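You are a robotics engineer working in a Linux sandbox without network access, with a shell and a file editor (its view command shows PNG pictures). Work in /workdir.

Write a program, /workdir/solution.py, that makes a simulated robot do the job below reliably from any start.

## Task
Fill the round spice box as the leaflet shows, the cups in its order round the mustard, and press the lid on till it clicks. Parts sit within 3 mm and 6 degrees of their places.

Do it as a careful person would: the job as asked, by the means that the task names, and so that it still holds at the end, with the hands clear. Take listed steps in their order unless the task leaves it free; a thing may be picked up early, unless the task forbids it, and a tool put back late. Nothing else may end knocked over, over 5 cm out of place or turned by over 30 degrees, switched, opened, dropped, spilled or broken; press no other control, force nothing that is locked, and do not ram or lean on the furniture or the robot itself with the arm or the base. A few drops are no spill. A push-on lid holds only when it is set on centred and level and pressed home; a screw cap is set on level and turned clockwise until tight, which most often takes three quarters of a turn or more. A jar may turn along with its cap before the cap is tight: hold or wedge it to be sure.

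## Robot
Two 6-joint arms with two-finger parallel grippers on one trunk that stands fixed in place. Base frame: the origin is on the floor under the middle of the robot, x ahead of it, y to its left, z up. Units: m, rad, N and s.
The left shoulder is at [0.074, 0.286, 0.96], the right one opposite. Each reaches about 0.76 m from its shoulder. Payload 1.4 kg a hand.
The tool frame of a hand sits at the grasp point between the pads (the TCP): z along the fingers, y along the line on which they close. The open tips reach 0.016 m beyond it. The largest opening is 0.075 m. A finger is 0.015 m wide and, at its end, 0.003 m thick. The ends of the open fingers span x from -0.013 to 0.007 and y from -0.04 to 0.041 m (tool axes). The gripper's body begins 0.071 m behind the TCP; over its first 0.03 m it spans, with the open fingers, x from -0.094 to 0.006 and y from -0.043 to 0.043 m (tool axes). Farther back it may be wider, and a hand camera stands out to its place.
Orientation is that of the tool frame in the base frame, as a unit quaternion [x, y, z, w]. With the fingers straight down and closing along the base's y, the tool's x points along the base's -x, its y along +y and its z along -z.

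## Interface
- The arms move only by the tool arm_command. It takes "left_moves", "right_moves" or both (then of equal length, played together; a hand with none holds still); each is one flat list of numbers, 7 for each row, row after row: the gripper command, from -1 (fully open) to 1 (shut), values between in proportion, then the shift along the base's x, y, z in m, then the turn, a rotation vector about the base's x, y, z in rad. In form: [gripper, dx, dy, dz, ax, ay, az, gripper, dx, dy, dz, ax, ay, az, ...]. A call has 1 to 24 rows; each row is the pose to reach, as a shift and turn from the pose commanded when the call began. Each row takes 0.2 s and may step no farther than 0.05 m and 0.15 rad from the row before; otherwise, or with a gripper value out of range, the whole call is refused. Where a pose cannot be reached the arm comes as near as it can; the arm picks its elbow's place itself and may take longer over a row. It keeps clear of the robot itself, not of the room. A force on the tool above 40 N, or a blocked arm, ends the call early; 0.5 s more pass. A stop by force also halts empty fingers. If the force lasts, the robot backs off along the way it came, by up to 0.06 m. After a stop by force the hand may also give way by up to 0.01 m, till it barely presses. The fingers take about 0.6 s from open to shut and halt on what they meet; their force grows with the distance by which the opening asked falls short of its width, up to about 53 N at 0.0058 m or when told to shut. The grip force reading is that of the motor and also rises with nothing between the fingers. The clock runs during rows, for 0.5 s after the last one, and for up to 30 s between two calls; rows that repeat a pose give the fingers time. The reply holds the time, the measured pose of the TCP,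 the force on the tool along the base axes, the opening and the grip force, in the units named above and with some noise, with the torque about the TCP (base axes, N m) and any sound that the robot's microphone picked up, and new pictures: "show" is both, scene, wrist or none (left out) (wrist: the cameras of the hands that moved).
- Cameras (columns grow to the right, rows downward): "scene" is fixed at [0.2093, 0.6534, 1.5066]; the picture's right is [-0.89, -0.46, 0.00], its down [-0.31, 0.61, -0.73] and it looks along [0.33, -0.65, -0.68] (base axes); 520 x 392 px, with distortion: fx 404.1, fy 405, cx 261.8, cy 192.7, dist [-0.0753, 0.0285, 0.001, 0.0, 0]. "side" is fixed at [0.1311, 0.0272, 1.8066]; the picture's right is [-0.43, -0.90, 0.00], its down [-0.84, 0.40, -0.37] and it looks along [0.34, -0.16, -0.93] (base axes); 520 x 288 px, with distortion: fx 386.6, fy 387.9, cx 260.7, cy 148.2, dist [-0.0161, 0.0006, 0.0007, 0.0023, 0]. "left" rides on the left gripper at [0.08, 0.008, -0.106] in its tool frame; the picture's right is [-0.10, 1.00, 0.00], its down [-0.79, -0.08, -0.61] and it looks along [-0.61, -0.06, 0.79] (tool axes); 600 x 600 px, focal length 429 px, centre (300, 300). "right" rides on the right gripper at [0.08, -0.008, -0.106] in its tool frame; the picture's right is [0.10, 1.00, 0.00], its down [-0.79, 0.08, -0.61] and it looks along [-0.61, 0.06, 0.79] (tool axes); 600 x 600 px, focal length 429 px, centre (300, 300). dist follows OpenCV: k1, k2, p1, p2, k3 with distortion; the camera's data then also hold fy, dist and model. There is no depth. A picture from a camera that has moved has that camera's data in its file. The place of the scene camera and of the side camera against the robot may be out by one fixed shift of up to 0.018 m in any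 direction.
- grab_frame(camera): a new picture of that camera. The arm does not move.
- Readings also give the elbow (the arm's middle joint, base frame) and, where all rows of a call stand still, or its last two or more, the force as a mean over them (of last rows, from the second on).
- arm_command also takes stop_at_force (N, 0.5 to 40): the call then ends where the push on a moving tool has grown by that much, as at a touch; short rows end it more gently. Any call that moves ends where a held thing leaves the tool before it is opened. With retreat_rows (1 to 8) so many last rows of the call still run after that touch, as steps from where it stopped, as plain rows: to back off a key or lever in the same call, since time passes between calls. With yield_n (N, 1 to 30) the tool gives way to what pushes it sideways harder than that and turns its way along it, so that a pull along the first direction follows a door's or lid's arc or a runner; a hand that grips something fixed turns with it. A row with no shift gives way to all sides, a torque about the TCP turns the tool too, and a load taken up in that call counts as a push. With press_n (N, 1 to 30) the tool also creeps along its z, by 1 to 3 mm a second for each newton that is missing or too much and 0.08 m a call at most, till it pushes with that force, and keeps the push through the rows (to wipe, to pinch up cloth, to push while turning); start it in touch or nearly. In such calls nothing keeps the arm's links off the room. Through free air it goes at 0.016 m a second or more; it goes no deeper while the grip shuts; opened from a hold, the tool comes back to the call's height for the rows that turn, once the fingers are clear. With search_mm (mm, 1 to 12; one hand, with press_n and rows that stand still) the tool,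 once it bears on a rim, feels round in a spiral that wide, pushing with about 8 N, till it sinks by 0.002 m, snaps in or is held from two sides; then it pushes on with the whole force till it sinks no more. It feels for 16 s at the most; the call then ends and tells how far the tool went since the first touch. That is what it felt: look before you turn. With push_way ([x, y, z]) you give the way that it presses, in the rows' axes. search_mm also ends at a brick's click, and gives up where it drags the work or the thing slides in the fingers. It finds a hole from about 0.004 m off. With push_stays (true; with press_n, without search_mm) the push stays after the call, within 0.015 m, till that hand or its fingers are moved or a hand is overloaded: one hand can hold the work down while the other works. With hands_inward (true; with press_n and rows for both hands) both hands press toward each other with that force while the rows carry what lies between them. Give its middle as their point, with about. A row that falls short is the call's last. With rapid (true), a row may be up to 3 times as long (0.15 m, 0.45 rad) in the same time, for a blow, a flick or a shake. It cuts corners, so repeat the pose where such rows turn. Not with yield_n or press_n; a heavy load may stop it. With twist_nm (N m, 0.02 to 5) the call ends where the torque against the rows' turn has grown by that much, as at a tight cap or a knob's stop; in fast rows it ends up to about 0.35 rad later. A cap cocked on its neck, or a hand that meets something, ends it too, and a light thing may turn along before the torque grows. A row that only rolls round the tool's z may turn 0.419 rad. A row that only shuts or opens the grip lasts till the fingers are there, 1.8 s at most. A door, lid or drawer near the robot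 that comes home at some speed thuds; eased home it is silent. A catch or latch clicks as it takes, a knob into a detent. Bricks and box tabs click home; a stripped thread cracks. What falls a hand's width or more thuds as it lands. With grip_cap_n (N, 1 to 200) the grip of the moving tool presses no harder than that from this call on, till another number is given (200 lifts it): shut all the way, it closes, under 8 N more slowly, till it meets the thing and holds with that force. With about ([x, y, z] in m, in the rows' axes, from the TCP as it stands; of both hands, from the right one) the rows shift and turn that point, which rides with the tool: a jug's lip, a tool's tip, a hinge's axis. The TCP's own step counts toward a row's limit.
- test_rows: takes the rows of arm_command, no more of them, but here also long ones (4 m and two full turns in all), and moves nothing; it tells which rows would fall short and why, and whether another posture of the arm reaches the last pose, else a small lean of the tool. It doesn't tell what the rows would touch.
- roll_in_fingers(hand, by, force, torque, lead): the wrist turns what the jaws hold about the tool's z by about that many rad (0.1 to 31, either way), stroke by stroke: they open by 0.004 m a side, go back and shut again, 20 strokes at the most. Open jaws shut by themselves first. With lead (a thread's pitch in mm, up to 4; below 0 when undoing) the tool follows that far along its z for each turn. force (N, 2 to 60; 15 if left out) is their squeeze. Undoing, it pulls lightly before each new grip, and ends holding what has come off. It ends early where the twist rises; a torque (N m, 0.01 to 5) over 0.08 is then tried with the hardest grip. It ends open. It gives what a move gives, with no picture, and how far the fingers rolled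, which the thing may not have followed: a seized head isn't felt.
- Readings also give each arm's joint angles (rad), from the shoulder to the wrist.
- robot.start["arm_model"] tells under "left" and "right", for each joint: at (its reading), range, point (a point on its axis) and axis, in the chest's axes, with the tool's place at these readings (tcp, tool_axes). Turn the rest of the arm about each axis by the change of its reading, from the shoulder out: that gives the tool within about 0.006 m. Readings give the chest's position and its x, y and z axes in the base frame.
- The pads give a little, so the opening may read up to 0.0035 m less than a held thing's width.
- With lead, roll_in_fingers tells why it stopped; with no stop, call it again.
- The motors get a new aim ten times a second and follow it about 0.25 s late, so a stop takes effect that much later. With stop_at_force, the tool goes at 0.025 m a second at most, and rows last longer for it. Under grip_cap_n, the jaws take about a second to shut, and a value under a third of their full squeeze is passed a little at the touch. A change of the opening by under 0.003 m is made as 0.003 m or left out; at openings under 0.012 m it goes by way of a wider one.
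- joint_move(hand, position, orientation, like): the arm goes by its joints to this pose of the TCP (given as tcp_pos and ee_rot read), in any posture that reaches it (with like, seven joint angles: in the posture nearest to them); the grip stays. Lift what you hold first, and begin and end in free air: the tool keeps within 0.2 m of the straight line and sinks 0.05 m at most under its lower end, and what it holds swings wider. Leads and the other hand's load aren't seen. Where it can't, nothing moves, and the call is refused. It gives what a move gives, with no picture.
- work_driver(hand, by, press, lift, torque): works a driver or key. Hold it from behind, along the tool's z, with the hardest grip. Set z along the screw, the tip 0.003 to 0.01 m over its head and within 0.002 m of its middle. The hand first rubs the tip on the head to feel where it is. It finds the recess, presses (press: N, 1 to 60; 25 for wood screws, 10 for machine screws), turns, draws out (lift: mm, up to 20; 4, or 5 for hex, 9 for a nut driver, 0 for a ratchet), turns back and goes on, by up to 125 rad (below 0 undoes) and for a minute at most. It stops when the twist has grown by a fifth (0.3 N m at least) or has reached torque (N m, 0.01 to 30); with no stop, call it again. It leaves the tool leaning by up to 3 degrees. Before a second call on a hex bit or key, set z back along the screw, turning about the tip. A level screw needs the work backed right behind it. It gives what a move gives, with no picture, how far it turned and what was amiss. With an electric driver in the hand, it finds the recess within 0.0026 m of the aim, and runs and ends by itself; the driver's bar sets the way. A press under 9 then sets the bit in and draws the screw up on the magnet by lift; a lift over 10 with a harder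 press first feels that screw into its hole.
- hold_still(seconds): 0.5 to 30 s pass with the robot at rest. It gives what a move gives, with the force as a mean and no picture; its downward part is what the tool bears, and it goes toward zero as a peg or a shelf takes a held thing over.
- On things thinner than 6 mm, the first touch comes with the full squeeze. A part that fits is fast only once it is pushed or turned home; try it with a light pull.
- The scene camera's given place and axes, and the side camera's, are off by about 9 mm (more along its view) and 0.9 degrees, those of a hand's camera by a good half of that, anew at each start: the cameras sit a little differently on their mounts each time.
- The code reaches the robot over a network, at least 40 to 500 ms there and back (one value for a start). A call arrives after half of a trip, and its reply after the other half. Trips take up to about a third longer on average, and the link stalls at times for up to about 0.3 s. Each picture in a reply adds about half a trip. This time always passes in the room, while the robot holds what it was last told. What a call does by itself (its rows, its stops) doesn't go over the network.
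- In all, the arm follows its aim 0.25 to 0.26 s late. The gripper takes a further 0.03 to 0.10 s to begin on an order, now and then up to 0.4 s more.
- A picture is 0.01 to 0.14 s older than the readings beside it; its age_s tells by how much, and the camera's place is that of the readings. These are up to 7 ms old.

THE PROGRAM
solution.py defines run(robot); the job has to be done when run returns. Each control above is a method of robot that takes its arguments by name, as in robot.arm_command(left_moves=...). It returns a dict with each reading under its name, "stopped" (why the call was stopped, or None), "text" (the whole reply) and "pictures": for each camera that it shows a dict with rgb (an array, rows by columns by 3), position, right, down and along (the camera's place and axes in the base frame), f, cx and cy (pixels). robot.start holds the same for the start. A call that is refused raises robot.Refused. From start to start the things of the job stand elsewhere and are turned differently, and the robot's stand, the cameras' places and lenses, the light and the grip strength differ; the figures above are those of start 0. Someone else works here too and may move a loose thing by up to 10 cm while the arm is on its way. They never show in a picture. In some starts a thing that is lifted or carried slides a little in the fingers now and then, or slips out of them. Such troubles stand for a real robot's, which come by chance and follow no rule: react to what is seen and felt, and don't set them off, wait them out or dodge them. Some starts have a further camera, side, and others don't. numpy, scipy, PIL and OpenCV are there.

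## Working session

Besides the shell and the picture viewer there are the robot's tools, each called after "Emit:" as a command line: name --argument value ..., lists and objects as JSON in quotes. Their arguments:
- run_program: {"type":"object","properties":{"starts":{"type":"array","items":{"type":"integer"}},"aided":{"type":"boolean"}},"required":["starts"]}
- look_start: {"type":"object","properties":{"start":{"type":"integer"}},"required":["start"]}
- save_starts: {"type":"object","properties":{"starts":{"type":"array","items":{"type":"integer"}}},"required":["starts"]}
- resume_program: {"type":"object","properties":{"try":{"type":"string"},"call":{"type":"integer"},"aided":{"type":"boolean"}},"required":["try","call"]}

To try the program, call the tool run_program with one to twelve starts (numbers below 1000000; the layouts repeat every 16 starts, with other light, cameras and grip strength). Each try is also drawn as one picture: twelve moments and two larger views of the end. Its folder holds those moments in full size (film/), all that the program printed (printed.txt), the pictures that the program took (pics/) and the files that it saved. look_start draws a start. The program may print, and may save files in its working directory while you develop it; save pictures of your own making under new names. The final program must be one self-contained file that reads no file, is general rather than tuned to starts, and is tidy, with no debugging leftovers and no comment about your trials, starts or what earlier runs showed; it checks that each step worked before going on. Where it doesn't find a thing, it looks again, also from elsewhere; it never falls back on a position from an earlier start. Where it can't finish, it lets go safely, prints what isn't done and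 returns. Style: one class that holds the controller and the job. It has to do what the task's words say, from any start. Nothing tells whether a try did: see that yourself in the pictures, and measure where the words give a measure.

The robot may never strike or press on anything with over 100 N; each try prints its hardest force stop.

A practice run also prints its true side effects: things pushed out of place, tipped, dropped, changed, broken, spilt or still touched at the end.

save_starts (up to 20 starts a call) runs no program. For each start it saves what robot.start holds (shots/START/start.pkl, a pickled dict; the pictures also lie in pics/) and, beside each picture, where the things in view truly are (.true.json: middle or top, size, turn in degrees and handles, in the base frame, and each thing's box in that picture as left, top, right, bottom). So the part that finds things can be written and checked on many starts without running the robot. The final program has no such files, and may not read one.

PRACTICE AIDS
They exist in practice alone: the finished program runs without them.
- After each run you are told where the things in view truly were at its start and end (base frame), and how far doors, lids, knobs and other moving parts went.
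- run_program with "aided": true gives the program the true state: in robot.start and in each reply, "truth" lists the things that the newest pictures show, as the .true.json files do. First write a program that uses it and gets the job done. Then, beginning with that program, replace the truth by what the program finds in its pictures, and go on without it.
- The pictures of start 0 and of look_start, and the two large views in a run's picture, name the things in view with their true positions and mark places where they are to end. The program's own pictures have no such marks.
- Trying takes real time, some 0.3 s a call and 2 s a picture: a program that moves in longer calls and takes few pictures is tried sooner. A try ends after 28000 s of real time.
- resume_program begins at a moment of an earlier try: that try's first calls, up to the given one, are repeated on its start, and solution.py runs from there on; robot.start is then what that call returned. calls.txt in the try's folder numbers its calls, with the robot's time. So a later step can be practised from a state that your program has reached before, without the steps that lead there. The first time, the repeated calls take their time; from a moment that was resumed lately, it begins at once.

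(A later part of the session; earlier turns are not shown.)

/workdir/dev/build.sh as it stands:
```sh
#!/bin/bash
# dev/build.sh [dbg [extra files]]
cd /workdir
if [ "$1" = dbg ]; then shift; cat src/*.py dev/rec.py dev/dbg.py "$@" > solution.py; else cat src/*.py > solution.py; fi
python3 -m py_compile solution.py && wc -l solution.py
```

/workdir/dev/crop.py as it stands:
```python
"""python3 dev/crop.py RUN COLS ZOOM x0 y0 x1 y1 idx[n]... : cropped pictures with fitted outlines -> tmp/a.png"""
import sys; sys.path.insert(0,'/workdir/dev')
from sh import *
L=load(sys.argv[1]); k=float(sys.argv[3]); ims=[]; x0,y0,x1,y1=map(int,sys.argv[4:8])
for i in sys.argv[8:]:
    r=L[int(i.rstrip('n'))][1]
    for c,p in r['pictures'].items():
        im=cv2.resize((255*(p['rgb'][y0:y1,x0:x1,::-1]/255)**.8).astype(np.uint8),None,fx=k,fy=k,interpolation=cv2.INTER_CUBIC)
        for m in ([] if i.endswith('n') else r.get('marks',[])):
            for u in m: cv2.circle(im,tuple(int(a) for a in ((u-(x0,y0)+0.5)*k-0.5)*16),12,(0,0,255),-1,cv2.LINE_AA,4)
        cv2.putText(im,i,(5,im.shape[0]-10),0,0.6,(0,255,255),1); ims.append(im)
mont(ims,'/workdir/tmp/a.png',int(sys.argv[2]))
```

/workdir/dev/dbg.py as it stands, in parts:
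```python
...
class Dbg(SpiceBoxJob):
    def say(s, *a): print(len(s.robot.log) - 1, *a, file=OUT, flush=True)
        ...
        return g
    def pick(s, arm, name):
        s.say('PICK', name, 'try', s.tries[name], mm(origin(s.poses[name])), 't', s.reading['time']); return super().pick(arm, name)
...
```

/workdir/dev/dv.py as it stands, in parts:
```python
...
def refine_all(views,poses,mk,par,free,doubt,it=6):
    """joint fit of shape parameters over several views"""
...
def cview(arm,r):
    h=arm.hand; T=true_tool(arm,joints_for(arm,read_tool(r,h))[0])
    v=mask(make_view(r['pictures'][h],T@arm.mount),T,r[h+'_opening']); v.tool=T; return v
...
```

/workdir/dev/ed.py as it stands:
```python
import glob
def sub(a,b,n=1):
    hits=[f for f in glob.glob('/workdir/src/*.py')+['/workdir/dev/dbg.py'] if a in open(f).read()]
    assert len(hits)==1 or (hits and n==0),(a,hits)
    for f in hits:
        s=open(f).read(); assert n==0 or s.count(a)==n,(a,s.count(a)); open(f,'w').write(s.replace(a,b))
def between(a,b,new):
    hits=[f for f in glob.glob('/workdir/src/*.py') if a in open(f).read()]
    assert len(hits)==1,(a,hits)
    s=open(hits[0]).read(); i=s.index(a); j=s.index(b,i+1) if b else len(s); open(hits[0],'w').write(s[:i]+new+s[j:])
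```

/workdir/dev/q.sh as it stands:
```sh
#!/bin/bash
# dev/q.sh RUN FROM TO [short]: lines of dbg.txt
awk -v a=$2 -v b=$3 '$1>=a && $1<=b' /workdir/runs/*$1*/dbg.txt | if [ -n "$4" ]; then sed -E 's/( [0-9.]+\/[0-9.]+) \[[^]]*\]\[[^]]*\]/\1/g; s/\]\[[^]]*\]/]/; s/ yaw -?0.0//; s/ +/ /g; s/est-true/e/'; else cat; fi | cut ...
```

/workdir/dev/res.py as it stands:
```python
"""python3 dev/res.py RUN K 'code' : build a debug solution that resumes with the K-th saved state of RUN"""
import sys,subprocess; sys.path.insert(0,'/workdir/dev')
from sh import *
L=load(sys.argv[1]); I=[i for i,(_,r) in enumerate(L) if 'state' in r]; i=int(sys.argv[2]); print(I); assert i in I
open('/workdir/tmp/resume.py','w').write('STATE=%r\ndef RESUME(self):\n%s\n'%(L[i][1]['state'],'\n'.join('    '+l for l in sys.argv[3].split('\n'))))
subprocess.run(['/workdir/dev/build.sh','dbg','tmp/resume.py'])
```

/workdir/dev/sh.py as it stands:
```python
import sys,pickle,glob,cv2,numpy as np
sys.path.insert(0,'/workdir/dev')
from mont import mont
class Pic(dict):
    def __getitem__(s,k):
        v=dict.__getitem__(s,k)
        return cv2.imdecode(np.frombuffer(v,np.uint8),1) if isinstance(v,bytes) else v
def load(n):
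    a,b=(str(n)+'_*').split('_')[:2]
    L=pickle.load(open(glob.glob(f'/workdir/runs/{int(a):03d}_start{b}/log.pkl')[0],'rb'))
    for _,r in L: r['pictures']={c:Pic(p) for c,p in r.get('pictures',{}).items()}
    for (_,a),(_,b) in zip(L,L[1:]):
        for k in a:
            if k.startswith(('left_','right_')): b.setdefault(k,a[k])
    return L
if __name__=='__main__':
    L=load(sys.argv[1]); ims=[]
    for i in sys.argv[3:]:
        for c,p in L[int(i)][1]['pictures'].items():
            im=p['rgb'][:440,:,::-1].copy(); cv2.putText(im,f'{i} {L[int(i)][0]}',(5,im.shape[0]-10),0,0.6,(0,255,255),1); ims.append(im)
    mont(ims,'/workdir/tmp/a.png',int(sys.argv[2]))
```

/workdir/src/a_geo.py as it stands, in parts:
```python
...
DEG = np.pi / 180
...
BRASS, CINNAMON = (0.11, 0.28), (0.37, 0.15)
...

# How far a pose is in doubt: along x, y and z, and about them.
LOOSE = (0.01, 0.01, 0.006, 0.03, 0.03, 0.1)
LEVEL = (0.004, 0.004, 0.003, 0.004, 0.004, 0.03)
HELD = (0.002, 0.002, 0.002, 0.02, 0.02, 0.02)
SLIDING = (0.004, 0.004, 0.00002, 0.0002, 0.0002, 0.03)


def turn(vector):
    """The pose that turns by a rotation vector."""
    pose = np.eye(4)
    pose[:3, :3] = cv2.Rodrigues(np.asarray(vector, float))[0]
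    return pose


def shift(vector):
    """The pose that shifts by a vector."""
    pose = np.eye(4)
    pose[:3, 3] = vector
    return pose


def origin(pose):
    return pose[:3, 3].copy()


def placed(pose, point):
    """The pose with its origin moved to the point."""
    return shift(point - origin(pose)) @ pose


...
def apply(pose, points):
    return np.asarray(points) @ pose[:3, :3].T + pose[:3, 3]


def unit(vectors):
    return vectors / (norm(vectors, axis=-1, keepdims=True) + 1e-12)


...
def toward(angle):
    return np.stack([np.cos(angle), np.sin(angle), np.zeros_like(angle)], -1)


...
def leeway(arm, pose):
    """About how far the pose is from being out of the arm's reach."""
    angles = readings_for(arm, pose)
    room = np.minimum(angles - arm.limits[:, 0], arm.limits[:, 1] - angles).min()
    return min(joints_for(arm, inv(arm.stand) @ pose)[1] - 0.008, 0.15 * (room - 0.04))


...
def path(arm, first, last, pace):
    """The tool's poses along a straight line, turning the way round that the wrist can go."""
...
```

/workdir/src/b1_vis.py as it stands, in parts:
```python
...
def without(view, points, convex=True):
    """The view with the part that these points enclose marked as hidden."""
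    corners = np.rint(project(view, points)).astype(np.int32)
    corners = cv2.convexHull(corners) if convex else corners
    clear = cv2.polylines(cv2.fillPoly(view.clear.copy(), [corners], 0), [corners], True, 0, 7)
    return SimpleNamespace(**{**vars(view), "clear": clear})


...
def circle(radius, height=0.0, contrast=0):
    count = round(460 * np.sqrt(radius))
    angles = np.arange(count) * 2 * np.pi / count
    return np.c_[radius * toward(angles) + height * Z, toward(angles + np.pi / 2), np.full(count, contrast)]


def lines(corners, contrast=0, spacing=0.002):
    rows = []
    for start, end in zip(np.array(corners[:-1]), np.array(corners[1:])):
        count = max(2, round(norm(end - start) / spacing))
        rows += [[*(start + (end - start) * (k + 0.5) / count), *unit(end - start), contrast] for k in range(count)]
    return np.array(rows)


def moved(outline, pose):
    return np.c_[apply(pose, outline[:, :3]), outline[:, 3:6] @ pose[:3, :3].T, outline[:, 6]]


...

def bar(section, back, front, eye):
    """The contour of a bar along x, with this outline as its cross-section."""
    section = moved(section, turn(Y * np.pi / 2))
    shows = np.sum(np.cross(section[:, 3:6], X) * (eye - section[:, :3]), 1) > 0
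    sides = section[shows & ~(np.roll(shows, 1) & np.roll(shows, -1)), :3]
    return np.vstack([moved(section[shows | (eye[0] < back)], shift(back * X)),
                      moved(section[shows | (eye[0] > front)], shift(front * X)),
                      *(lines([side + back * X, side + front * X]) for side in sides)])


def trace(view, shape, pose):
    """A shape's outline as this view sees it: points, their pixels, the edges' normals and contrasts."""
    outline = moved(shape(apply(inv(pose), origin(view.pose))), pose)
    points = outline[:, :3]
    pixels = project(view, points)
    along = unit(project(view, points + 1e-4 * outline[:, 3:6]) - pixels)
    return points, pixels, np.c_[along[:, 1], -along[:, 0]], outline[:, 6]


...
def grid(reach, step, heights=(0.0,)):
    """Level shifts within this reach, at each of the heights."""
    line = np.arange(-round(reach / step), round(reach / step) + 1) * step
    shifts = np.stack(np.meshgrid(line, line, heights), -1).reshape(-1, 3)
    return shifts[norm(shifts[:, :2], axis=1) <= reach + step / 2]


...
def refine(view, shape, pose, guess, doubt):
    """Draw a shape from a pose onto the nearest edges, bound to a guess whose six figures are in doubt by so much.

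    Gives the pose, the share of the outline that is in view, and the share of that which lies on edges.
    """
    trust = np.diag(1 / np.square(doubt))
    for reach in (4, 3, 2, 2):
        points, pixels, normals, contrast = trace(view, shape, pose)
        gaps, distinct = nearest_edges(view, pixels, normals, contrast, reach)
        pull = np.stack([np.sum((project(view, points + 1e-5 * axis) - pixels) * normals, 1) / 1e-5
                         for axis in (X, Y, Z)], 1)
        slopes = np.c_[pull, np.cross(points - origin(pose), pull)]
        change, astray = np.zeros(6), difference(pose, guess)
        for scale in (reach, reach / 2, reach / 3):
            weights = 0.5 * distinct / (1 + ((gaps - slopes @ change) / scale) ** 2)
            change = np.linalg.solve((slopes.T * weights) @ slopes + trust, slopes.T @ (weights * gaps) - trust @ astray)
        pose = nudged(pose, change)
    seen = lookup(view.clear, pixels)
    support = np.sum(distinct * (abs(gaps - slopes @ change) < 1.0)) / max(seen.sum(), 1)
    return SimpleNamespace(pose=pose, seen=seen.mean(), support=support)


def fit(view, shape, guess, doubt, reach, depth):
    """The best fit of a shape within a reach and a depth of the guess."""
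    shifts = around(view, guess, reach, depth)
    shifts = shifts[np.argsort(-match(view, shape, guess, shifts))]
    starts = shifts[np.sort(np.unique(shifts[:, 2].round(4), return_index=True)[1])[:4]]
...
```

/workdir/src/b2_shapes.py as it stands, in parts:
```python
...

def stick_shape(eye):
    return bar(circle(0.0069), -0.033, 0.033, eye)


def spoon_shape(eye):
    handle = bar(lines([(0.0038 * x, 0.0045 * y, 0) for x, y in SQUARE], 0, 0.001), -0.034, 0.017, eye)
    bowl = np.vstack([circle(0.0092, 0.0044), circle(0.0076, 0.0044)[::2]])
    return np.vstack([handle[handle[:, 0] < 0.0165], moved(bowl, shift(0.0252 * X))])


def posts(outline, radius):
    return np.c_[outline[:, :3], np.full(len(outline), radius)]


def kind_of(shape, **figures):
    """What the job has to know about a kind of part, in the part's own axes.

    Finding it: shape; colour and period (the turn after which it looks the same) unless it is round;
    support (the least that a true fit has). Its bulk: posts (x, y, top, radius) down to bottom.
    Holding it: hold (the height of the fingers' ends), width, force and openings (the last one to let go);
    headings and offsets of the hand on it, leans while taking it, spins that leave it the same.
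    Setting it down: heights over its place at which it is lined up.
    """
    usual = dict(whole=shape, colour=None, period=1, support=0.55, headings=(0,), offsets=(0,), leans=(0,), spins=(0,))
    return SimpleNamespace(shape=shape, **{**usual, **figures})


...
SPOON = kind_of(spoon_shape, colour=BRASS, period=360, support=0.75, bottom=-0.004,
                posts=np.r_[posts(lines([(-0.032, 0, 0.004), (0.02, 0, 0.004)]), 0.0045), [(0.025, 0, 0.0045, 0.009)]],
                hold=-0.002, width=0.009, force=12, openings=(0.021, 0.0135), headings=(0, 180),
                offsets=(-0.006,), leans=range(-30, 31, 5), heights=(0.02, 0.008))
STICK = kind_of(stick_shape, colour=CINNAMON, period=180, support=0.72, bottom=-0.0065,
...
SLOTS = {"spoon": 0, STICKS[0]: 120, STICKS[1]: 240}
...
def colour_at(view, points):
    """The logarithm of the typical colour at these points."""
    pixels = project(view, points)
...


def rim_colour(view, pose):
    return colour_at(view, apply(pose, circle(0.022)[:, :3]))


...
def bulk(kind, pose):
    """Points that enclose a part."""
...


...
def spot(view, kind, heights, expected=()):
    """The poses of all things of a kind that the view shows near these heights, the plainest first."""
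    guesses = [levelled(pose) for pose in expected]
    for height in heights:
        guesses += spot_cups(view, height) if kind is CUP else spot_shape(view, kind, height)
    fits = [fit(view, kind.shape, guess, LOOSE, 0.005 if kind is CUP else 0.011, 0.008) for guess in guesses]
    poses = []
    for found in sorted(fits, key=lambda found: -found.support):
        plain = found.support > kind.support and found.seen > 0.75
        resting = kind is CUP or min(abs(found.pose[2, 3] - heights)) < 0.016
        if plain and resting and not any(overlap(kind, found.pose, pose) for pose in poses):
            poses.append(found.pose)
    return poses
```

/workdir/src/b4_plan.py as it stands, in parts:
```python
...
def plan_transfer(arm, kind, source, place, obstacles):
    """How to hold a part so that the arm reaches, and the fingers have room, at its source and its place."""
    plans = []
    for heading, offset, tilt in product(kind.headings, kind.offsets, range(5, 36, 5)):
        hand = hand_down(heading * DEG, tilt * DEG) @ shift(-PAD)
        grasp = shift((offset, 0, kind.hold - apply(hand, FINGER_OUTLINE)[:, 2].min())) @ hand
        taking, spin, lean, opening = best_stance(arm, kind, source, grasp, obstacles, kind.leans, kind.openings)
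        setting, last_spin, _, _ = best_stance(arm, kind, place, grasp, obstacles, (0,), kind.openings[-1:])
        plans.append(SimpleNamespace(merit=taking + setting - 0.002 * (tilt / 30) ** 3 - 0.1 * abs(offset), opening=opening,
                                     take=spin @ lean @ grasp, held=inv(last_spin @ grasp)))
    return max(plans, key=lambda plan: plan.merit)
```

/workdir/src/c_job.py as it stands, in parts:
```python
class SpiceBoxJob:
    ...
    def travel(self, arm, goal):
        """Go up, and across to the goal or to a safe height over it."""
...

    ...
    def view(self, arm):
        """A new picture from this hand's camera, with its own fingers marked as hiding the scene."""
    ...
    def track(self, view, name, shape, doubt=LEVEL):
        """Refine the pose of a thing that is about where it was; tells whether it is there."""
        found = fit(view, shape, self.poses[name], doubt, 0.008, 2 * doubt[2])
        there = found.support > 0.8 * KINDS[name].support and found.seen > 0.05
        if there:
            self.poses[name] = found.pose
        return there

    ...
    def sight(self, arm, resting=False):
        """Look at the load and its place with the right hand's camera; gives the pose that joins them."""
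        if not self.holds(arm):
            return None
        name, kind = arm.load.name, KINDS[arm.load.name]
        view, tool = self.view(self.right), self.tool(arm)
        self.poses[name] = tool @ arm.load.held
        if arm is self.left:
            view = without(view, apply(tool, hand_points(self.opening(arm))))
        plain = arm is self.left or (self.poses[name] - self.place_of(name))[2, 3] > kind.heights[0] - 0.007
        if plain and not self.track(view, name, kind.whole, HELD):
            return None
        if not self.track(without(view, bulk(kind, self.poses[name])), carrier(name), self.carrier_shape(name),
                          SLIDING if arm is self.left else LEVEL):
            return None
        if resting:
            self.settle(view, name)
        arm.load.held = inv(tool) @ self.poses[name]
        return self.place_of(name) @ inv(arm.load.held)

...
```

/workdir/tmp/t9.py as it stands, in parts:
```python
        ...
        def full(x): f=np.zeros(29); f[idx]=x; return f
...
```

```bash
cd /workdir && dev/q.sh 021_ 0 200 s | head -120
```

```text
0 PACK ('spoon', 'first stick', 'second stick')
2 notice spoon 1 True 0.88 0.69 0.58 0.55 0.51 0.44
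4 notice spoon 1 True 0.94 0.94 0.57 0.56 0.55 0.51 0.33
4 PICK spoon try 1 [631.1 -359.4 753.2] t 1065.8
7 at [2.1 -1.4 42.3] spoon 0.82/0.73 Fz 0
9 at [0.1 -1.3 18.8] spoon 0.84/0.74 Fz 1
11 at [-0.4 -0.4 -0.9] spoon 0.78/0.83 Fz 0
13 fingers 0 0.008 35.4
17 at [2.5 -2.5 24.2] spoon 0.76/0.42 plate 0.71/0.69 e [3.9 -3.6 -4.4] yaw -0.7 tilt 1 Fz 0
19 at [0.8 -0.8 20.9] spoon 0.69/0.41 plate 0.72/0.67 e [4.2 -3.2 -4.2] yaw 0.1 tilt 1 Fz 0
21 at [0.9 -0.6 9.0] plate 0.66/0.62 e [4.2 -3.1 -4.0] yaw -0.1 tilt 2 Fz 0
23 TOUCH [1.6 -0.9 0.0] held [1.0 -0.4 -1.2][-0.3 -0.2 0.5] plate 0.66/0.58 spoon 0.65/0.40 e [5.0 -4.4 -4.9] yaw 0.5 tilt 2 Fz 4
25 at [-0.3 0.3 -0.1] plate 0.69/0.58 e [5.0 -4.4 -5.0] yaw 0.7 tilt 2 Fz 2
27 fingers 0.0135 0.013 0.0
30 notice plate 1 True 0.78 0.77 0.77 0.76 0.47 0.38 0.38
30 notice spoon 1 True 0.95 0.95 0.76 0.67 0.66 0.63 0.57
30 notice second stick 0 False 0.67 0.66 0.65 0.65 0.58 0.52
30 packed spoon False [-0.2 -7.2 -0.1] e [0.2 0.1 -2.3] yaw -1.3 tilt 4
32 notice spoon 1 True 0.94 0.94 0.71 0.61 0.61 0.54 0.52
32 PICK spoon try 2 [381.2 -11.1 793.2] t 1132.6
35 at [-0.9 5.6 46.4] spoon 0.77/0.88 Fz 0
37 at [-2.1 0.5 40.1] spoon 0.79/0.97 Fz -0
39 at [-1.1 0.1 18.2] spoon 0.83/0.99 Fz -0
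41 at [-0.2 0.6 3.7] spoon 0.75/0.95 Fz 1
43 at [-0.6 -0.3 3.6] spoon 0.75/0.99 Fz 2
45 at [-0.6 -0.4 3.4] spoon 0.71/0.98 Fz 3
47 at [-0.6 -0.4 3.3] spoon 0.77/0.98 Fz 5
49 at [-0.6 -0.5 3.5] spoon 0.74/0.98 Fz 3
51 at [0.3 -1.8 34.5] spoon 0.75/1.00 Fz 2
53 at [1.4 -0.5 37.1] spoon 0.79/0.93 Fz -0
55 at [-0.2 -0.9 16.4] spoon 0.83/0.99 Fz 0
57 at [-0.2 -0.1 3.5] spoon 0.78/0.97 Fz 3
59 at [-0.4 -0.2 3.5] spoon 0.76/0.98 Fz 3
61 at [-0.5 -0.3 3.5] spoon 0.74/0.98 Fz 4
63 at [-0.5 -0.3 3.4] spoon 0.73/0.98 Fz 5
65 at [-0.4 -0.2 3.3] spoon 0.74/0.97 Fz 4
67 fingers 0 0.008 34.9
71 at [1.0 1.5 19.0] spoon 0.75/0.45 plate 0.72/0.69 e [3.5 -2.2 -7.0] yaw -1.5 tilt 4 Fz 1
73 at [0.5 0.3 16.0] spoon 0.77/0.45 plate 0.70/0.67 e [3.8 -1.5 -5.9] yaw -1.1 tilt 4 Fz 1
75 at [0.9 0.6 6.5] plate 0.67/0.63 e [3.3 -2.1 -6.4] yaw -1.1 tilt 4 Fz 0
77 TOUCH [-1.6 1.3 0.0] held [-1.8 1.4 3.9][0.0 -0.1 0.8] plate 0.64/0.58 spoon 0.80/0.43 e [1.8 -0.3 -1.9] yaw -0.2 tilt 4 Fz 2
79 at [-1.5 0.5 -0.1] plate 0.64/0.57 e [1.8 -0.1 -2.9] yaw -0.1 tilt 4 Fz 1
81 at [-1.2 -0.0 -0.0] plate 0.64/0.57 e [1.2 -0.7 -1.9] yaw -0.2 tilt 4 Fz 0
83 at [-0.5 -0.1 -0.1] plate 0.64/0.58 e [1.9 -0.7 -2.0] yaw -0.2 tilt 4 Fz 0
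85 fingers 0.0135 0.013 0.0
89 notice plate 1 True 0.79 0.79 0.79 0.78 0.38 0.36 0.36
89 notice spoon 1 True 0.97 0.97 0.73 0.70 0.68 0.65 0.61
89 notice second stick 0 False 0.66 0.65 0.62 0.60 0.55 0.49
89 packed spoon False [0.5 -2.9 -0.0] e [-0.0 0.8 -0.4] yaw -0.3 tilt 0
91 notice spoon 1 True 0.96 0.93 0.93 0.70 0.69 0.69 0.64
91 PICK spoon try 3 [383.8 -16.6 789.4] t 1233.3
94 at [0.1 2.3 41.1] spoon 0.84/0.88 Fz 0
96 at [-0.7 2.1 20.5] spoon 0.85/0.91 Fz 1
98 at [0.1 0.6 19.2] spoon 0.81/0.93 Fz 1
100 at [-3.8 3.3 5.8] spoon 0.73/0.97 Fz 1
102 at [-2.0 0.7 5.7] spoon 0.65/0.99 Fz 4
104 at [-1.1 0.1 5.5] spoon 0.64/0.97 Fz 5
106 at [-1.2 0.0 5.6] spoon 0.62/1.00 Fz 5
108 at [-1.2 0.1 5.7] spoon 0.62/1.00 Fz 6
110 at [4.1 -3.6 29.3] spoon 0.81/0.94 Fz -0
112 at [1.4 -3.1 30.7] spoon 0.84/1.00 Fz 0
114 at [1.0 -0.4 35.5] spoon 0.85/0.93 Fz 0
116 at [0.8 0.6 18.4] spoon 0.81/0.93 Fz 0
118 at [-3.8 3.5 6.0] spoon 0.71/0.97 Fz 4
120 at [-3.0 1.6 5.6] spoon 0.67/0.99 Fz 5
122 at [-2.6 1.2 5.5] spoon 0.63/0.99 Fz 6
124 at [-1.9 1.1 5.8] spoon 0.69/0.96 Fz 5
126 at [-0.6 0.1 5.3] spoon 0.65/0.97 Fz 6
128 at [4.3 -2.3 28.2] spoon 0.83/0.91 Fz -0
128 STEER FAILED
132 notice plate 1 True 0.78 0.78 0.78 0.39 0.39 0.35 0.35
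132 notice spoon 1 True 0.96 0.96 0.77 0.76 0.68 0.61 0.60
132 notice second stick 1 False 0.83 0.74 0.57 0.54 0.43 0.42
132 packed spoon False [0.5 -3.1 -0.0] e [-1.0 0.7 -0.3] yaw -0.1 tilt 0
132 packed first stick False [57.5 -48.8 -52.3] e [-189.2 250.3 -11.8] yaw -10.9 tilt 0
134 notice spoon 1 True 0.96 0.91 0.69 0.64 0.63 0.62 0.59
134 PICK spoon try 4 [385.5 -17.4 789.5] t 1313.7
137 at [2.5 2.0 40.4] spoon 0.80/0.87 Fz 1
139 at [1.2 1.2 20.2] spoon 0.84/0.91 Fz 1
141 at [-0.1 1.1 3.5] spoon 0.67/0.95 Fz 3
143 at [-4.5 2.4 5.4] spoon 0.72/1.00 Fz 4
145 at [-2.3 1.1 6.1] spoon 0.66/0.99 Fz 4
147 at [0.1 -0.2 5.6] spoon 0.67/0.98 Fz 4
149 at [-0.0 -0.2 5.4] spoon 0.62/0.97 Fz 9
151 at [3.7 -2.5 29.1] spoon 0.81/0.93 Fz 0
153 at [1.9 -1.5 32.2] spoon 0.80/0.95 Fz 0
155 at [1.4 -0.2 34.9] spoon 0.86/0.93 Fz 0
157 at [0.9 0.4 17.5] spoon 0.82/0.93 Fz 1
159 at [-0.8 0.1 3.2] spoon 0.65/0.99 Fz 2
161 at [-0.3 0.5 3.2] spoon 0.62/0.97 Fz 5
163 at [-1.1 0.6 4.4] spoon 0.68/1.00 Fz 5
165 at [-4.0 2.7 5.5] spoon 0.65/0.97 Fz 5
167 at [-3.5 2.3 5.6] spoon 0.67/0.97 Fz 5
169 at [5.7 -2.9 28.7] spoon 0.83/0.91 Fz 1
171 at [3.7 -1.6 33.4] spoon 0.84/0.91 Fz 1
171 STEER FAILED
175 notice plate 1 True 0.78 0.78 0.78 0.67 0.44 0.36 0.36
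175 notice spoon 1 True 0.97 0.97 0.74 0.69 0.67 0.63 0.58
175 notice second stick 1 False 0.81 0.77 0.66 0.59 0.57 0.56 0.41
175 packed spoon False [0.5 -3.1 -0.0] e [-1.1 0.8 -0.4] yaw -0.2 tilt 0
175 packed first stick False [57.6 -48.7 -51.9] e [-189.2 250.5 -11.5] yaw -11.3 tilt 0
177 notice spoon 1 True 0.95 0.95 0.70 0.69 0.69 0.62 0.56
177 PICK spoon try 5 [383.7 -18.3 793.7] t 1392.2
180 at [0.4 1.4 43.1] spoon 0.82/0.89 Fz 1
182 at [0.0 0.8 21.9] spoon 0.83/0.94 Fz 1
184 at [-2.9 4.0 4.9] spoon 0.67/0.93 Fz 1
186 at [-1.8 1.7 4.3] spoon 0.69/0.95 Fz 1
188 at [-0.9 0.3 4.4] spoon 0.67/0.97 Fz 3
190 at [-1.3 -0.5 3.8] spoon 0.64/1.00 Fz 5
192 at [-1.4 -0.3 4.0] spoon 0.65/1.00 Fz 6
194 at [3.1 -3.9 29.7] spoon 0.87/0.97 Fz 0
196 at [0.3 -3.5 31.9] spoon 0.83/1.00 Fz 0
198 at [0.4 -0.8 35.8] spoon 0.84/0.97 Fz 0
200 at [1.4 -2.0 15.7] spoon 0.81/0.97 Fz 1
```

```bash
cd /workdir && python3 dev/crop.py 21 3 3.0 240 130 385 390 11 17 98
```

```text
(no output)
```

View /workdir/tmp/a.png

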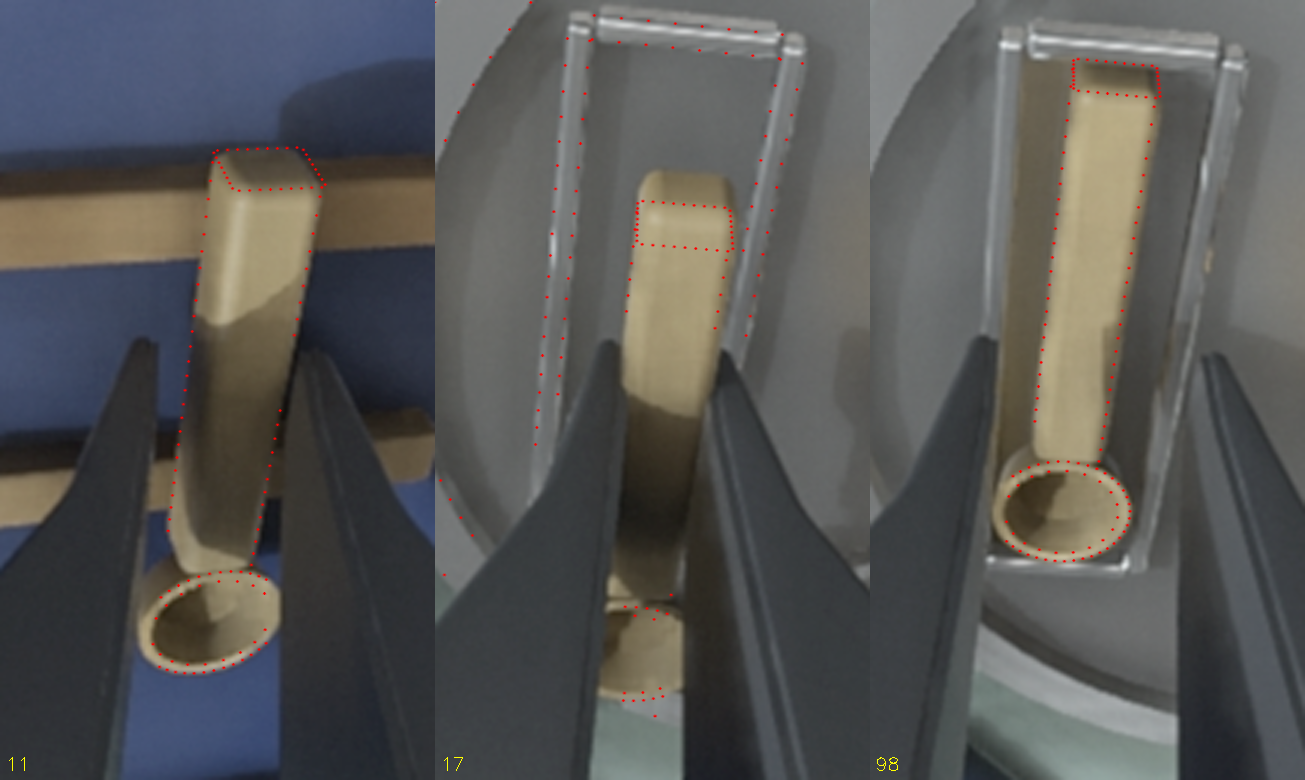

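```bash
cd /workdir && cat > tmp/e.py <<'E'
import sys; sys.path.insert(0,'dev')
from ed import *
between('def bar(','def trace(','''def contour(points, eye):
    """The contour of the convex body round these points."""
    rays = (points - eye) @ np.linalg.svd(eye[None])[2].T
    corners = points[cv2.convexHull(np.float32(rays[:, 1:] / rays[:, :1]), returnPoints=False).ravel()]
    return lines(np.r_[corners, corners[:1]])


''')
between('def lines(','def moved(','''def lines(corners, contrast=0, spacing=0.002):
    corners = np.array(corners)
    spans = np.diff(corners, axis=0)
    counts = np.ceil(norm(spans, axis=1) / spacing).astype(int)
    line = np.repeat(np.arange(len(spans)), counts)
    shares = np.concatenate([np.arange(0.5, count) / count for count in counts])
    return np.c_[corners[line] + spans[line] * shares[:, None], unit(spans[line]), np.full(len(line), contrast)]


''')
between('def stick_shape(','def posts(','''def stick_shape(eye):
    end = apply(turn(Y * np.pi / 2), circle(0.0069, 0.033)[:, :3])
    return contour(np.r_[end, end * (-1, 1, 1)], eye)


def spoon_shape(eye):
    corners = np.array(list(product((-0.0325, 0.0155), (-0.003, 0.003), (-0.0025, 0.0025))))
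    rounding = 0.0015 * toward(np.arange(12) * 30 * DEG)[:, :2] @ np.linalg.svd(eye[None])[2][1:]
    handle = contour((corners[:, None] + rounding).reshape(-1, 3), eye)
    bowl = np.vstack([circle(0.0092, 0.0044), circle(0.0076, 0.0044)[::2]])
    return np.vstack([handle[handle[:, 0] < 0.013], moved(bowl, shift(0.0252 * X))])


''')
E
python3 tmp/e.py; cat > tmp/t5.py <<'E'
import sys,re,time; sys.path.insert(0,'dev')
from dv import *
def mk(p):
    def shape(eye):
        corners = np.array(list(product((-0.0325, 0.0155), (-0.003, 0.003), (-0.0025, 0.0025))))
        ring=toward(np.arange(12) * 30 * DEG)[:, :2] @ np.linalg.svd(eye[None])[2][1:]
        pts=(corners[:, None] + .0015*ring).reshape(-1, 3)
        rays = (pts - eye) @ np.linalg.svd(eye[None])[2].T
        I=cv2.convexHull(np.float32(rays[:, 1:] / rays[:, :1]), returnPoints=False).ravel(); I=np.r_[I,I[:1]]
        new=(np.array(list(product((p[0]+p[3], 0.0155), (p[3]-p[1], p[1]-p[3]), (p[3]-p[2], p[2]-p[3]))))[:,None]+p[3]*ring).reshape(-1,3)
        rows=[]
        for a,b in zip(I,I[1:]):
            n=int(np.ceil(norm(pts[a]-pts[b])/.002))
            rows+=[[*(new[a]+(new[b]-new[a])*s),*unit(pts[b]-pts[a]),0] for s in np.arange(.5,n)/n if (pts[a]+(pts[b]-pts[a])*s)[0]<.013]
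        o=circle(.0092,p[6]); o[:,:2]*=p[5]/.0092; i=circle(.0076,p[6]); i[:,:2]*=p[7]/.0076
        return np.vstack([rows,moved(np.r_[o,i],shift(p[4]*X))])
    return shape
par=[-.034,.0045,.004,.0015,.0252,.0092,.0044,.0076]
for run,I in ((20,(65,67,70,72)),(21,(89,91,94,96,98))):
    L=load(run); S=pickle.loads(L[I[0]][1]['state']); arm=S['right']; V=[];B=[]
    for i in I:
        v=cview(arm,L[i][1]); f=fit(without(v,bulk(SPOON,S['poses']['spoon'])),plate_shape,S['poses']['plate'],(.004,.004,.004,.01,.01,.03),.006,.004); V.append(v);B.append(f.pose)
    rel=S['packed']['spoon']; A=[];b=[]
    for v,Bp in zip(V,B):
        f=fit(v,spoon_shape,Bp@rel,(.004,.004,.004,.0002,.0002,.03),.004,.002); e=apply(inv(Bp),origin(v.pose)); q=origin(inv(Bp)@f.pose); d=unit(q-e); M=np.eye(3)-np.outer(d,d); A.append(M);b.append(M@q)
        print(q*1000,'%.2f'%f.support,d)
    x=np.linalg.solve(sum(A),sum(b)); print('tri',x*1000)
    p,Q=refine_all(V,[Bp@placed(rel,x) for Bp in B],mk,par,list(range(8)),[1e-4]*3+[.002,.002,.02]); print(p*1000)
E
python3 tmp/t5.py
```

```text
[41.34 -2.21 -2.32] 0.98 [-0.29  0.03 -0.96]
[41.21 -2.24 -1.92] 0.95 [-0.39  0.04 -0.92]
[41.88 -2.83 -0.37] 0.91 [-0.03  0.52 -0.85]
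[41.89 -2.5  -0.6 ] 0.83 [-0.06  0.59 -0.8 ]
tri [41.79 -2.32 -0.91]
[-34.06   4.4    4.61   2.15  24.97   9.14   4.86   7.54]
[42.12 -2.62 -2.58] 0.98 [-0.27  0.02 -0.96]
[41.99 -2.74 -2.29] 0.95 [-0.38  0.04 -0.92]
[42.61 -2.45 -1.34] 0.93 [-0.06  0.54 -0.84]
[42.59 -2.06 -1.61] 0.84 [-0.07  0.59 -0.8 ]
[42.58 -2.29 -1.41] 0.87 [-0.07  0.59 -0.8 ]
tri [42.64 -2.73 -0.79]
[-33.73   4.37   3.92   1.21  24.9    9.13   4.66   7.54]
```

```bash
cd /workdir && cat > tmp/e.py <<'E'
import sys; sys.path.insert(0,'dev')
from ed import *
sub('(-0.0325, 0.0155), (-0.003, 0.003), (-0.0025, 0.0025)','(-0.0324, 0.0155), (-0.0029, 0.0029), (-0.0026, 0.0026)')
sub('circle(0.0092, 0.0044), circle(0.0076, 0.0044)','circle(0.0091, 0.0047), circle(0.0075, 0.0047)')
sub('shift(0.0252 * X)','shift(0.025 * X)')
sub('''# How far a pose is in doubt: along x, y and z, and about them.
LOOSE = (0.01, 0.01, 0.006, 0.03, 0.03, 0.1)
LEVEL = (0.004, 0.004, 0.003, 0.004, 0.004, 0.03)
HELD = (0.002, 0.002, 0.002, 0.02, 0.02, 0.02)
SLIDING = (0.004, 0.004, 0.00002, 0.0002, 0.0002, 0.03)
''','''# How far a pose is in doubt: along x, y and z, about them, and along the line of sight.
LOOSE = (0.01, 0.01, 0.006, 0.03, 0.03, 0.1, 1)
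LEVEL = (0.004, 0.004, 0.003, 0.004, 0.004, 0.03, 1)
SLIDING = (0.004, 0.004, 0.00002, 0.0002, 0.0002, 0.03, 1)
HELD = (0.002, 0.002, 0.002, 0.02, 0.02, 0.02, 1)
HELD_END_ON = (0.002, 0.002, 0.002, 0.01, 0.01, 0.02, 0.0002)
''')
sub('''    trust = np.diag(1 / np.square(doubt))
''','''    ray = np.r_[unit(origin(guess - view.pose)) / doubt[6], 0, 0, 0]
    trust = np.diag(1 / np.square(doubt[:6])) + np.outer(ray, ray)
''')
sub('bound to a guess whose six figures are in doubt by so much','bound to a guess that is in doubt by so much')
sub('0.008, 2 * doubt[2])','0.008, 2 * min(doubt[2], doubt[6]))')
sub('kind.whole, HELD)','kind.whole, HELD_END_ON if name in SLOTS else HELD)')
sub('offsets=(0,), leans=(0,), spins=(0,))','offsets=(0,), tilts=range(5, 36, 5),\n                 leans=(0,), spins=(0,))')
sub('leans=range(-30, 31, 5), heights','tilts=range(-25, 36, 5), leans=range(-30, 31, 5), heights',2)
sub('product(kind.headings, kind.offsets, range(5, 36, 5))','product(kind.headings, kind.offsets, kind.tilts)')
sub('0.002 * (tilt / 30) ** 3 - 0.1 * abs(offset)','0.001 * np.tan((tilt + 37) * DEG) - 0.1 * abs(offset)')
sub('''        if plain and resting and not any(''','''        if plain and resting and has_colour(view, kind, found.pose) and not any(''')
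sub('''def rim_colour(''','''def has_colour(view, kind, pose):
    """Whether the thing at this pose has, on top of its middle, the colour of this kind."""
    colour = -np.diff(colour_at(view, apply(pose, grid(0.002, 0.001, kind.posts[:, 2].max()))) - view.steel)
    return kind.colour in (None, min((BRASS, CINNAMON), key=lambda known: norm(colour - known)))


def rim_colour(''')
sub('''    def pick(s, arm, name):''','''    def travel(s, arm, goal):
        if 'pick' in [f.name for f in traceback.extract_stack()[-2:]]: s.say('  plan op', arm.opening, 'tilt %.0f lean %.0f' % (np.arcsin(-goal[2, 0]) / DEG, np.arcsin(goal[2, 1]) / DEG), 'leeway %.1f' % (1000 * leeway(arm, goal)))
        return super().travel(arm, goal)
    def pick(s, arm, name):''')
E
python3 tmp/e.py; cat dev/plantest.py; python3 dev/res.py 20 31 'self.pack(self.right,tuple(SLOTS)); self.pack(self.left,("lid",))'
```

```text
import sys; sys.path.insert(0,'/workdir/dev')
from dv import *
import json,time
def desc(arm,T,op,obs):
    h=wrapped(bearing(T[:3,1])-np.pi/2-bearing(origin(T)-arm.points[0]))/DEG
    return '%4d l%3d c%4.1f'%(h,leeway(arm,T)*1000,min(9,clearance(apply(T,hand_points(op)),obs)*1000))
for s in map(int,sys.argv[2:]):
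    st=pickle.load(open(f'shots/{s}/start.pkl','rb')); T={}
    for f in glob.glob(f'shots/{s}/pics/*.true.json'):
        t=json.load(open(f)); t=t if isinstance(t,list) else t['things']
        k=[a for a in t if a['name']=='cinnamon stick']
        if len(k)==2: T[STICKS[0]],T[STICKS[1]]=k
        for a in t: T[a['name']]=a
    g=lambda n:[t for k,t in T.items() if k.startswith(n)][0]
    P={n:shift(g(n)['centre']+.018*Z) for n in CUPS}
    for n in STICKS: P[n]=shift(T[n]['centre'])@turn(Z*T[n]['yaw']*DEG)
    P['spoon']=shift(g('little')['centre'])@turn(Z*g('little')['yaw']*DEG)
    P['plate']=shift(g('inner')['centre']-.002*Z)@turn(Z*(g('inner')['yaw']-90)*DEG); P['lid']=shift(g('spice box lid')['centre']-.029*Z)
    R,Lf=read_arm(st,'right'),read_arm(st,'left')
    b=np.array([.415,g('round')['centre'][1],.788]); box=shift(b)@turn(Z*(float(sys.argv[1])*DEG+bearing(b-R.points[0]))); P['box']=box
    print(s,b)
    for n in PLACES:
        arm=Lf if n in('plate','lid') else R; k=KINDS[n]; t0=time.time()
        obs=np.vstack([posts_at(KINDS[m],p) for m,p in P.items() if m!=n]); pl=(P['plate'] if n in SLOTS else box)@PLACES[n]
        p=plan_transfer(arm,k,P[n],pl,obs)
        print('  %-12s tilt %2d op %.3f'%(n,round(np.arccos(-p.held[2,2])/DEG),p.opening),desc(arm,P[n]@p.take,p.opening,obs),'|',desc(arm,pl@inv(p.held),k.openings[-1],obs),'%.1fs'%(time.time()-t0)); P[n]=pl
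1202 solution.py
[0, 31, 65, 99, 142, 194, 240, 263]
```

Emit:
resume_program --try "020_start2" --call 683 --aided true

```text
start 2: the program ran to its end; ended at 1434 s after 129 calls; force stops 0; side effects: none; picture: runs/022_start2/film.png
truly, at the start (base frame, m): round spice box middle [0.55, 0.004, 0.764], turned -74.0 degrees; mustard cup middle [0.495, -0.28, 0.762], turned -90.0 degrees; turmeric cup middle [0.41, -0.18, 0.762], turned -90.0 degrees; chilli powder cup middle [0.495, -0.18, 0.762], turned -90.0 degrees; urad dal cup middle [0.58, -0.18, 0.762], turned -90.0 degrees; cumin cup middle [0.41, -0.38, 0.762], turned -90.0 degrees; fennel cup middle [0.495, -0.38, 0.762], turned -90.0 degrees; chana dal cup middle [0.41, -0.28, 0.762], turned -90.0 degrees; inner plate middle [0.436, 0.258, 0.755], turned -93.0 degrees; cinnamon stick middle [0.565, -0.255, 0.751], turned -90.0 degrees; cinnamon stick middle [0.565, -0.345, 0.751], turned -90.0 degrees; little spice spoon middle [0.625, -0.355, 0.754], turned -90.0 degrees; spice box lid middle [0.595, 0.383, 0.773], turned -93.0 degrees; blue tray middle [0.519, 0.322, 0.747], turned -93.0 degrees; dishcloth middle [0.556, -0.597, 0.759], its own corners [[0.514, -0.574, 0.741], [0.511, -0.653, 0.747], [0.653, -0.644, 0.742], [0.7, -0.522, 0.741]], 27% lying open; navy tray middle [0.52, -0.28, 0.747], turned -90.0 degrees
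truly, at the end (base frame, m): round spice box middle [0.41, 0.015, 0.764], turned -76.0 degrees; inner plate middle [0.41, 0.014, 0.792], turned -40.0 degrees; cinnamon stick middle [0.565, -0.255, 0.751], turned -90.0 degrees; cinnamon stick middle [0.449, 0.007, 0.792], turned 81.0 degrees; little spice spoon middle [0.383, -0.018, 0.789], turned -43.0 degrees; spice box lid middle [0.595, 0.383, 0.773], turned -93.0 degrees; blue tray middle [0.519, 0.322, 0.747], turned -93.0 degrees; navy tray middle [0.52, -0.28, 0.747], turned -90.0 degrees; dishcloth middle [0.556, -0.597, 0.759], its own corners [[0.514, -0.574, 0.741], [0.511, -0.653, 0.747], [0.653, -0.644, 0.742], [0.7, -0.522, 0.741]], 27% lying open
Stopped: the first stick will not go into its place. Not done: first stick, second stick, lid
```

```bash
cd /workdir && dev/q.sh 022_ 0 400 s | grep -v notice | head -90
```

```text
0 PACK ('spoon', 'first stick', 'second stick')
12 PICK spoon try 1 [628.9 -358.6 755.5] t 1085.0
12 plan op 0.0135 tilt -24 lean -16 leeway 7.9
15 at [-0.3 -2.6 39.6] spoon 0.94/0.80 Fz 0
17 at [-0.6 -0.9 16.3] spoon 0.95/0.92 Fz 0
19 at [-0.2 -0.3 1.0] spoon 0.90/1.00 Fz 1
21 fingers 0 0.0083 35.4
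25 at [0.1 2.8 22.0] spoon 0.83/0.63 plate 0.53/0.72 e [0.8 -0.6 -4.1] yaw -0.6 tilt 2 Fz 0
27 at [-1.2 2.6 22.4] spoon 0.85/0.63 plate 0.55/0.72 e [0.3 -0.8 -4.6] yaw 0.3 tilt 2 Fz 0
29 at [-0.7 1.3 21.3] spoon 0.87/0.63 plate 0.55/0.70 e [0.7 -1.1 -3.6] yaw -0.2 tilt 3 Fz 1
31 at [-0.1 0.2 8.0] plate 0.54/0.66 e [0.1 -0.3 -4.0] yaw -0.3 tilt 3 Fz -0
33 TOUCH [-0.0 0.2 -0.0] held [0.1 0.3 2.4][0.4 -0.2 -0.4] plate 0.52/0.60 spoon 0.85/0.63 e [0.1 -0.4 -2.0] yaw 0.1 tilt 3 Fz 2
35 at [-0.6 -1.0 0.0] plate 0.53/0.57 e [-0.4 -0.7 -2.1] yaw -0.2 tilt 3 Fz 2
37 at [1.1 1.2 -0.0] plate 0.51/0.60 e [0.3 -0.2 -2.1] yaw -0.2 tilt 3 Fz 1
39 at [0.0 -0.7 0.1] plate 0.50/0.58 e [0.2 -0.2 -1.9] yaw -0.6 tilt 3 Fz 1
41 fingers 0.0135 0.0127 0.0
44 packed spoon True [-0.3 -0.3 -0.0] e [-0.4 0.6 -0.3] yaw -0.1 tilt 0
48 PICK first stick try 1 [568.5 -348.3 752.1] t 1162.0
48 plan op 0.03 tilt 5 lean -0 leeway 12.4
51 at [0.4 -0.7 43.9] first 0.96/1.00 Fz -0
53 at [1.4 -1.0 19.7] first 0.96/1.00 Fz -0
55 at [0.8 -0.9 1.0] first 0.95/1.00 Fz -0
57 at [-1.1 0.1 0.4] first 0.94/1.00 Fz 0
59 fingers 0 0.013 14.5
64 at [0.5 -0.3 18.8] first 0.80/0.62 plate 0.59/0.63 e [0.8 0.5 -1.7] yaw -0.8 tilt 1 Fz -0
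66 at [0.3 1.2 10.0] plate 0.56/0.61 e [0.6 0.1 -1.7] yaw -0.9 tilt 1 Fz -0
68 at [0.4 1.2 8.2] plate 0.58/0.61 e [0.6 1.0 -1.5] yaw -0.9 tilt 1 Fz 1
70 TOUCH [0.0 0.2 -0.0] held [0.2 -0.8 1.3][-0.2 0.1 0.2] plate 0.58/0.57 first 0.76/0.62 e [1.3 0.0 -0.7] yaw -0.8 tilt 0 Fz 2
72 at [0.6 0.3 0.0] plate 0.56/0.57 e [0.8 0.2 -0.6] yaw -0.9 tilt 0 Fz 1
74 fingers 0.0175 0.017 0.0
77 packed spoon True [-0.3 -0.2 -0.0] e [-0.4 0.7 -0.5] yaw -0.1 tilt 0
77 packed first stick False [-19.3 8.6 -36.2] e [19.6 8.7 -36.2] yaw -0.8 tilt 0
77 packed second stick False [-5.7 74.1 -6.3] e [5.0 2.6 -6.4] yaw -1.1 tilt 0
79 PICK first stick try 2 [473.6 17.3 754.8] t 1229.6
79 plan op 0.0175 tilt 15 lean -0 leeway 20.2
82 LOST first 0.46/1.00
82 STEER FAILED
86 packed spoon True [-0.4 -0.2 -0.0] e [-0.3 0.7 -0.4] yaw -0.2 tilt 0
86 packed first stick False [-13.7 7.0 -32.3] e [16.6 5.5 -32.3] yaw -0.3 tilt 0
86 packed second stick False [-6.0 72.5 -9.8] e [5.9 4.0 -10.0] yaw -0.6 tilt 0
88 PICK first stick try 3 [468.9 17.9 758.5] t 1265.3
88 plan op 0.03 tilt 32 lean 25 leeway 7.4
91 LOST first 0.35/1.00
91 STEER FAILED
95 packed spoon True [-0.4 -0.2 -0.0] e [-0.4 0.7 -0.4] yaw -0.3 tilt 0
95 packed first stick False [-14.5 5.2 -30.2] e [15.7 7.1 -30.2] yaw -1.2 tilt 0
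95 packed second stick False [-4.8 72.2 -8.1] e [5.0 3.2 -8.2] yaw -0.8 tilt 0
97 PICK first stick try 4 [469.8 17.9 756.3] t 1303.5
97 plan op 0.03 tilt 32 lean 25 leeway 6.6
100 LOST first 0.35/1.00
100 STEER FAILED
104 packed spoon True [-0.4 -0.2 -0.0] e [-0.4 0.7 -0.4] yaw -0.3 tilt 0
104 packed first stick False [9.4 -2.3 13.1] e [-5.6 -6.8 12.7] yaw -0.8 tilt 0
104 packed second stick False [-5.1 72.1 -8.2] e [5.2 3.5 -8.4] yaw -0.9 tilt 0
108 PICK first stick try 5 [468.9 15.3 760.9] t 1349.5
108 plan op 0.03 tilt 32 lean 25 leeway 9.0
111 LOST first 0.34/1.00
111 STEER FAILED
115 packed spoon True [-0.4 -0.1 -0.0] e [-0.4 0.7 -0.4] yaw -0.4 tilt 0
115 packed first stick False [9.3 -2.2 13.1] e [-5.6 -6.9 12.8] yaw -0.8 tilt 0
115 packed second stick False [-5.1 72.3 -8.5] e [5.2 3.3 -8.6] yaw -1.0 tilt 0
119 PICK first stick try 6 [469.3 13.3 758.0] t 1393.7
119 plan op 0.03 tilt 31 lean 25 leeway 8.9
122 LOST first 0.37/1.00
122 STEER FAILED
126 packed spoon True [-0.4 -0.1 -0.0] e [-0.3 0.7 -0.5] yaw -0.2 tilt 0
126 packed first stick False [9.2 -2.2 12.9] e [-5.5 -6.8 12.6] yaw -0.8 tilt 0
126 packed second stick False [-5.2 72.2 -8.9] e [5.3 3.4 -8.9] yaw -1.0 tilt 0
128 END real 435 s, sim 1434 s {'urad dal': 4, 'turmeric': 2, 'chana dal': 2, 'fennel': 3, 'cumin': 2, 'first stick': 6, 'second stick': 0, 'lid': 0}
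```

```bash
cd /workdir && dev/q.sh 022_ 0 79 s | grep notice; python3 dev/crop.py 22 2 1.8 120 60 480 380 77n 79n 33 70
```

```text
2 notice spoon 0 False 0.57 0.57 0.57 0.57 0.46
4 notice spoon 0 False 0.47 0.46 0.44 0.42 0.41 0.39
6 notice spoon 0 False 0.52 0.43 0.43 0.42
8 notice spoon 0 False 0.61 0.56 0.51 0.49 0.48
10 notice spoon 1 True 0.91 0.48 0.42 0.42 0.41
12 notice spoon 1 True 0.96 0.95 0.46 0.41 0.41 0.33 0.33
44 notice plate 1 True 0.78 0.78 0.78 0.78 0.47 0.38 0.34
44 notice spoon 1 True 0.98 0.98 0.78 0.73 0.68 0.67 0.61
44 notice second stick 0 False 0.87 0.81 0.72 0.66 0.55 0.48
46 notice first stick 2 True 0.99 0.99 0.98 0.72 0.72 0.71
48 notice first stick 2 True 0.99 0.99 0.99 0.94 0.94 0.94 0.70
77 notice plate 1 True 0.75 0.74 0.74 0.36 0.35 0.35 0.35
77 notice spoon 1 True 0.97 0.97 0.79 0.74 0.72 0.71 0.69
77 notice second stick 2 True 0.84 0.84 0.83 0.83 0.83 0.81 0.74
79 notice first stick 2 True 0.93 0.92 0.81 0.79 0.77 0.74 0.72
```

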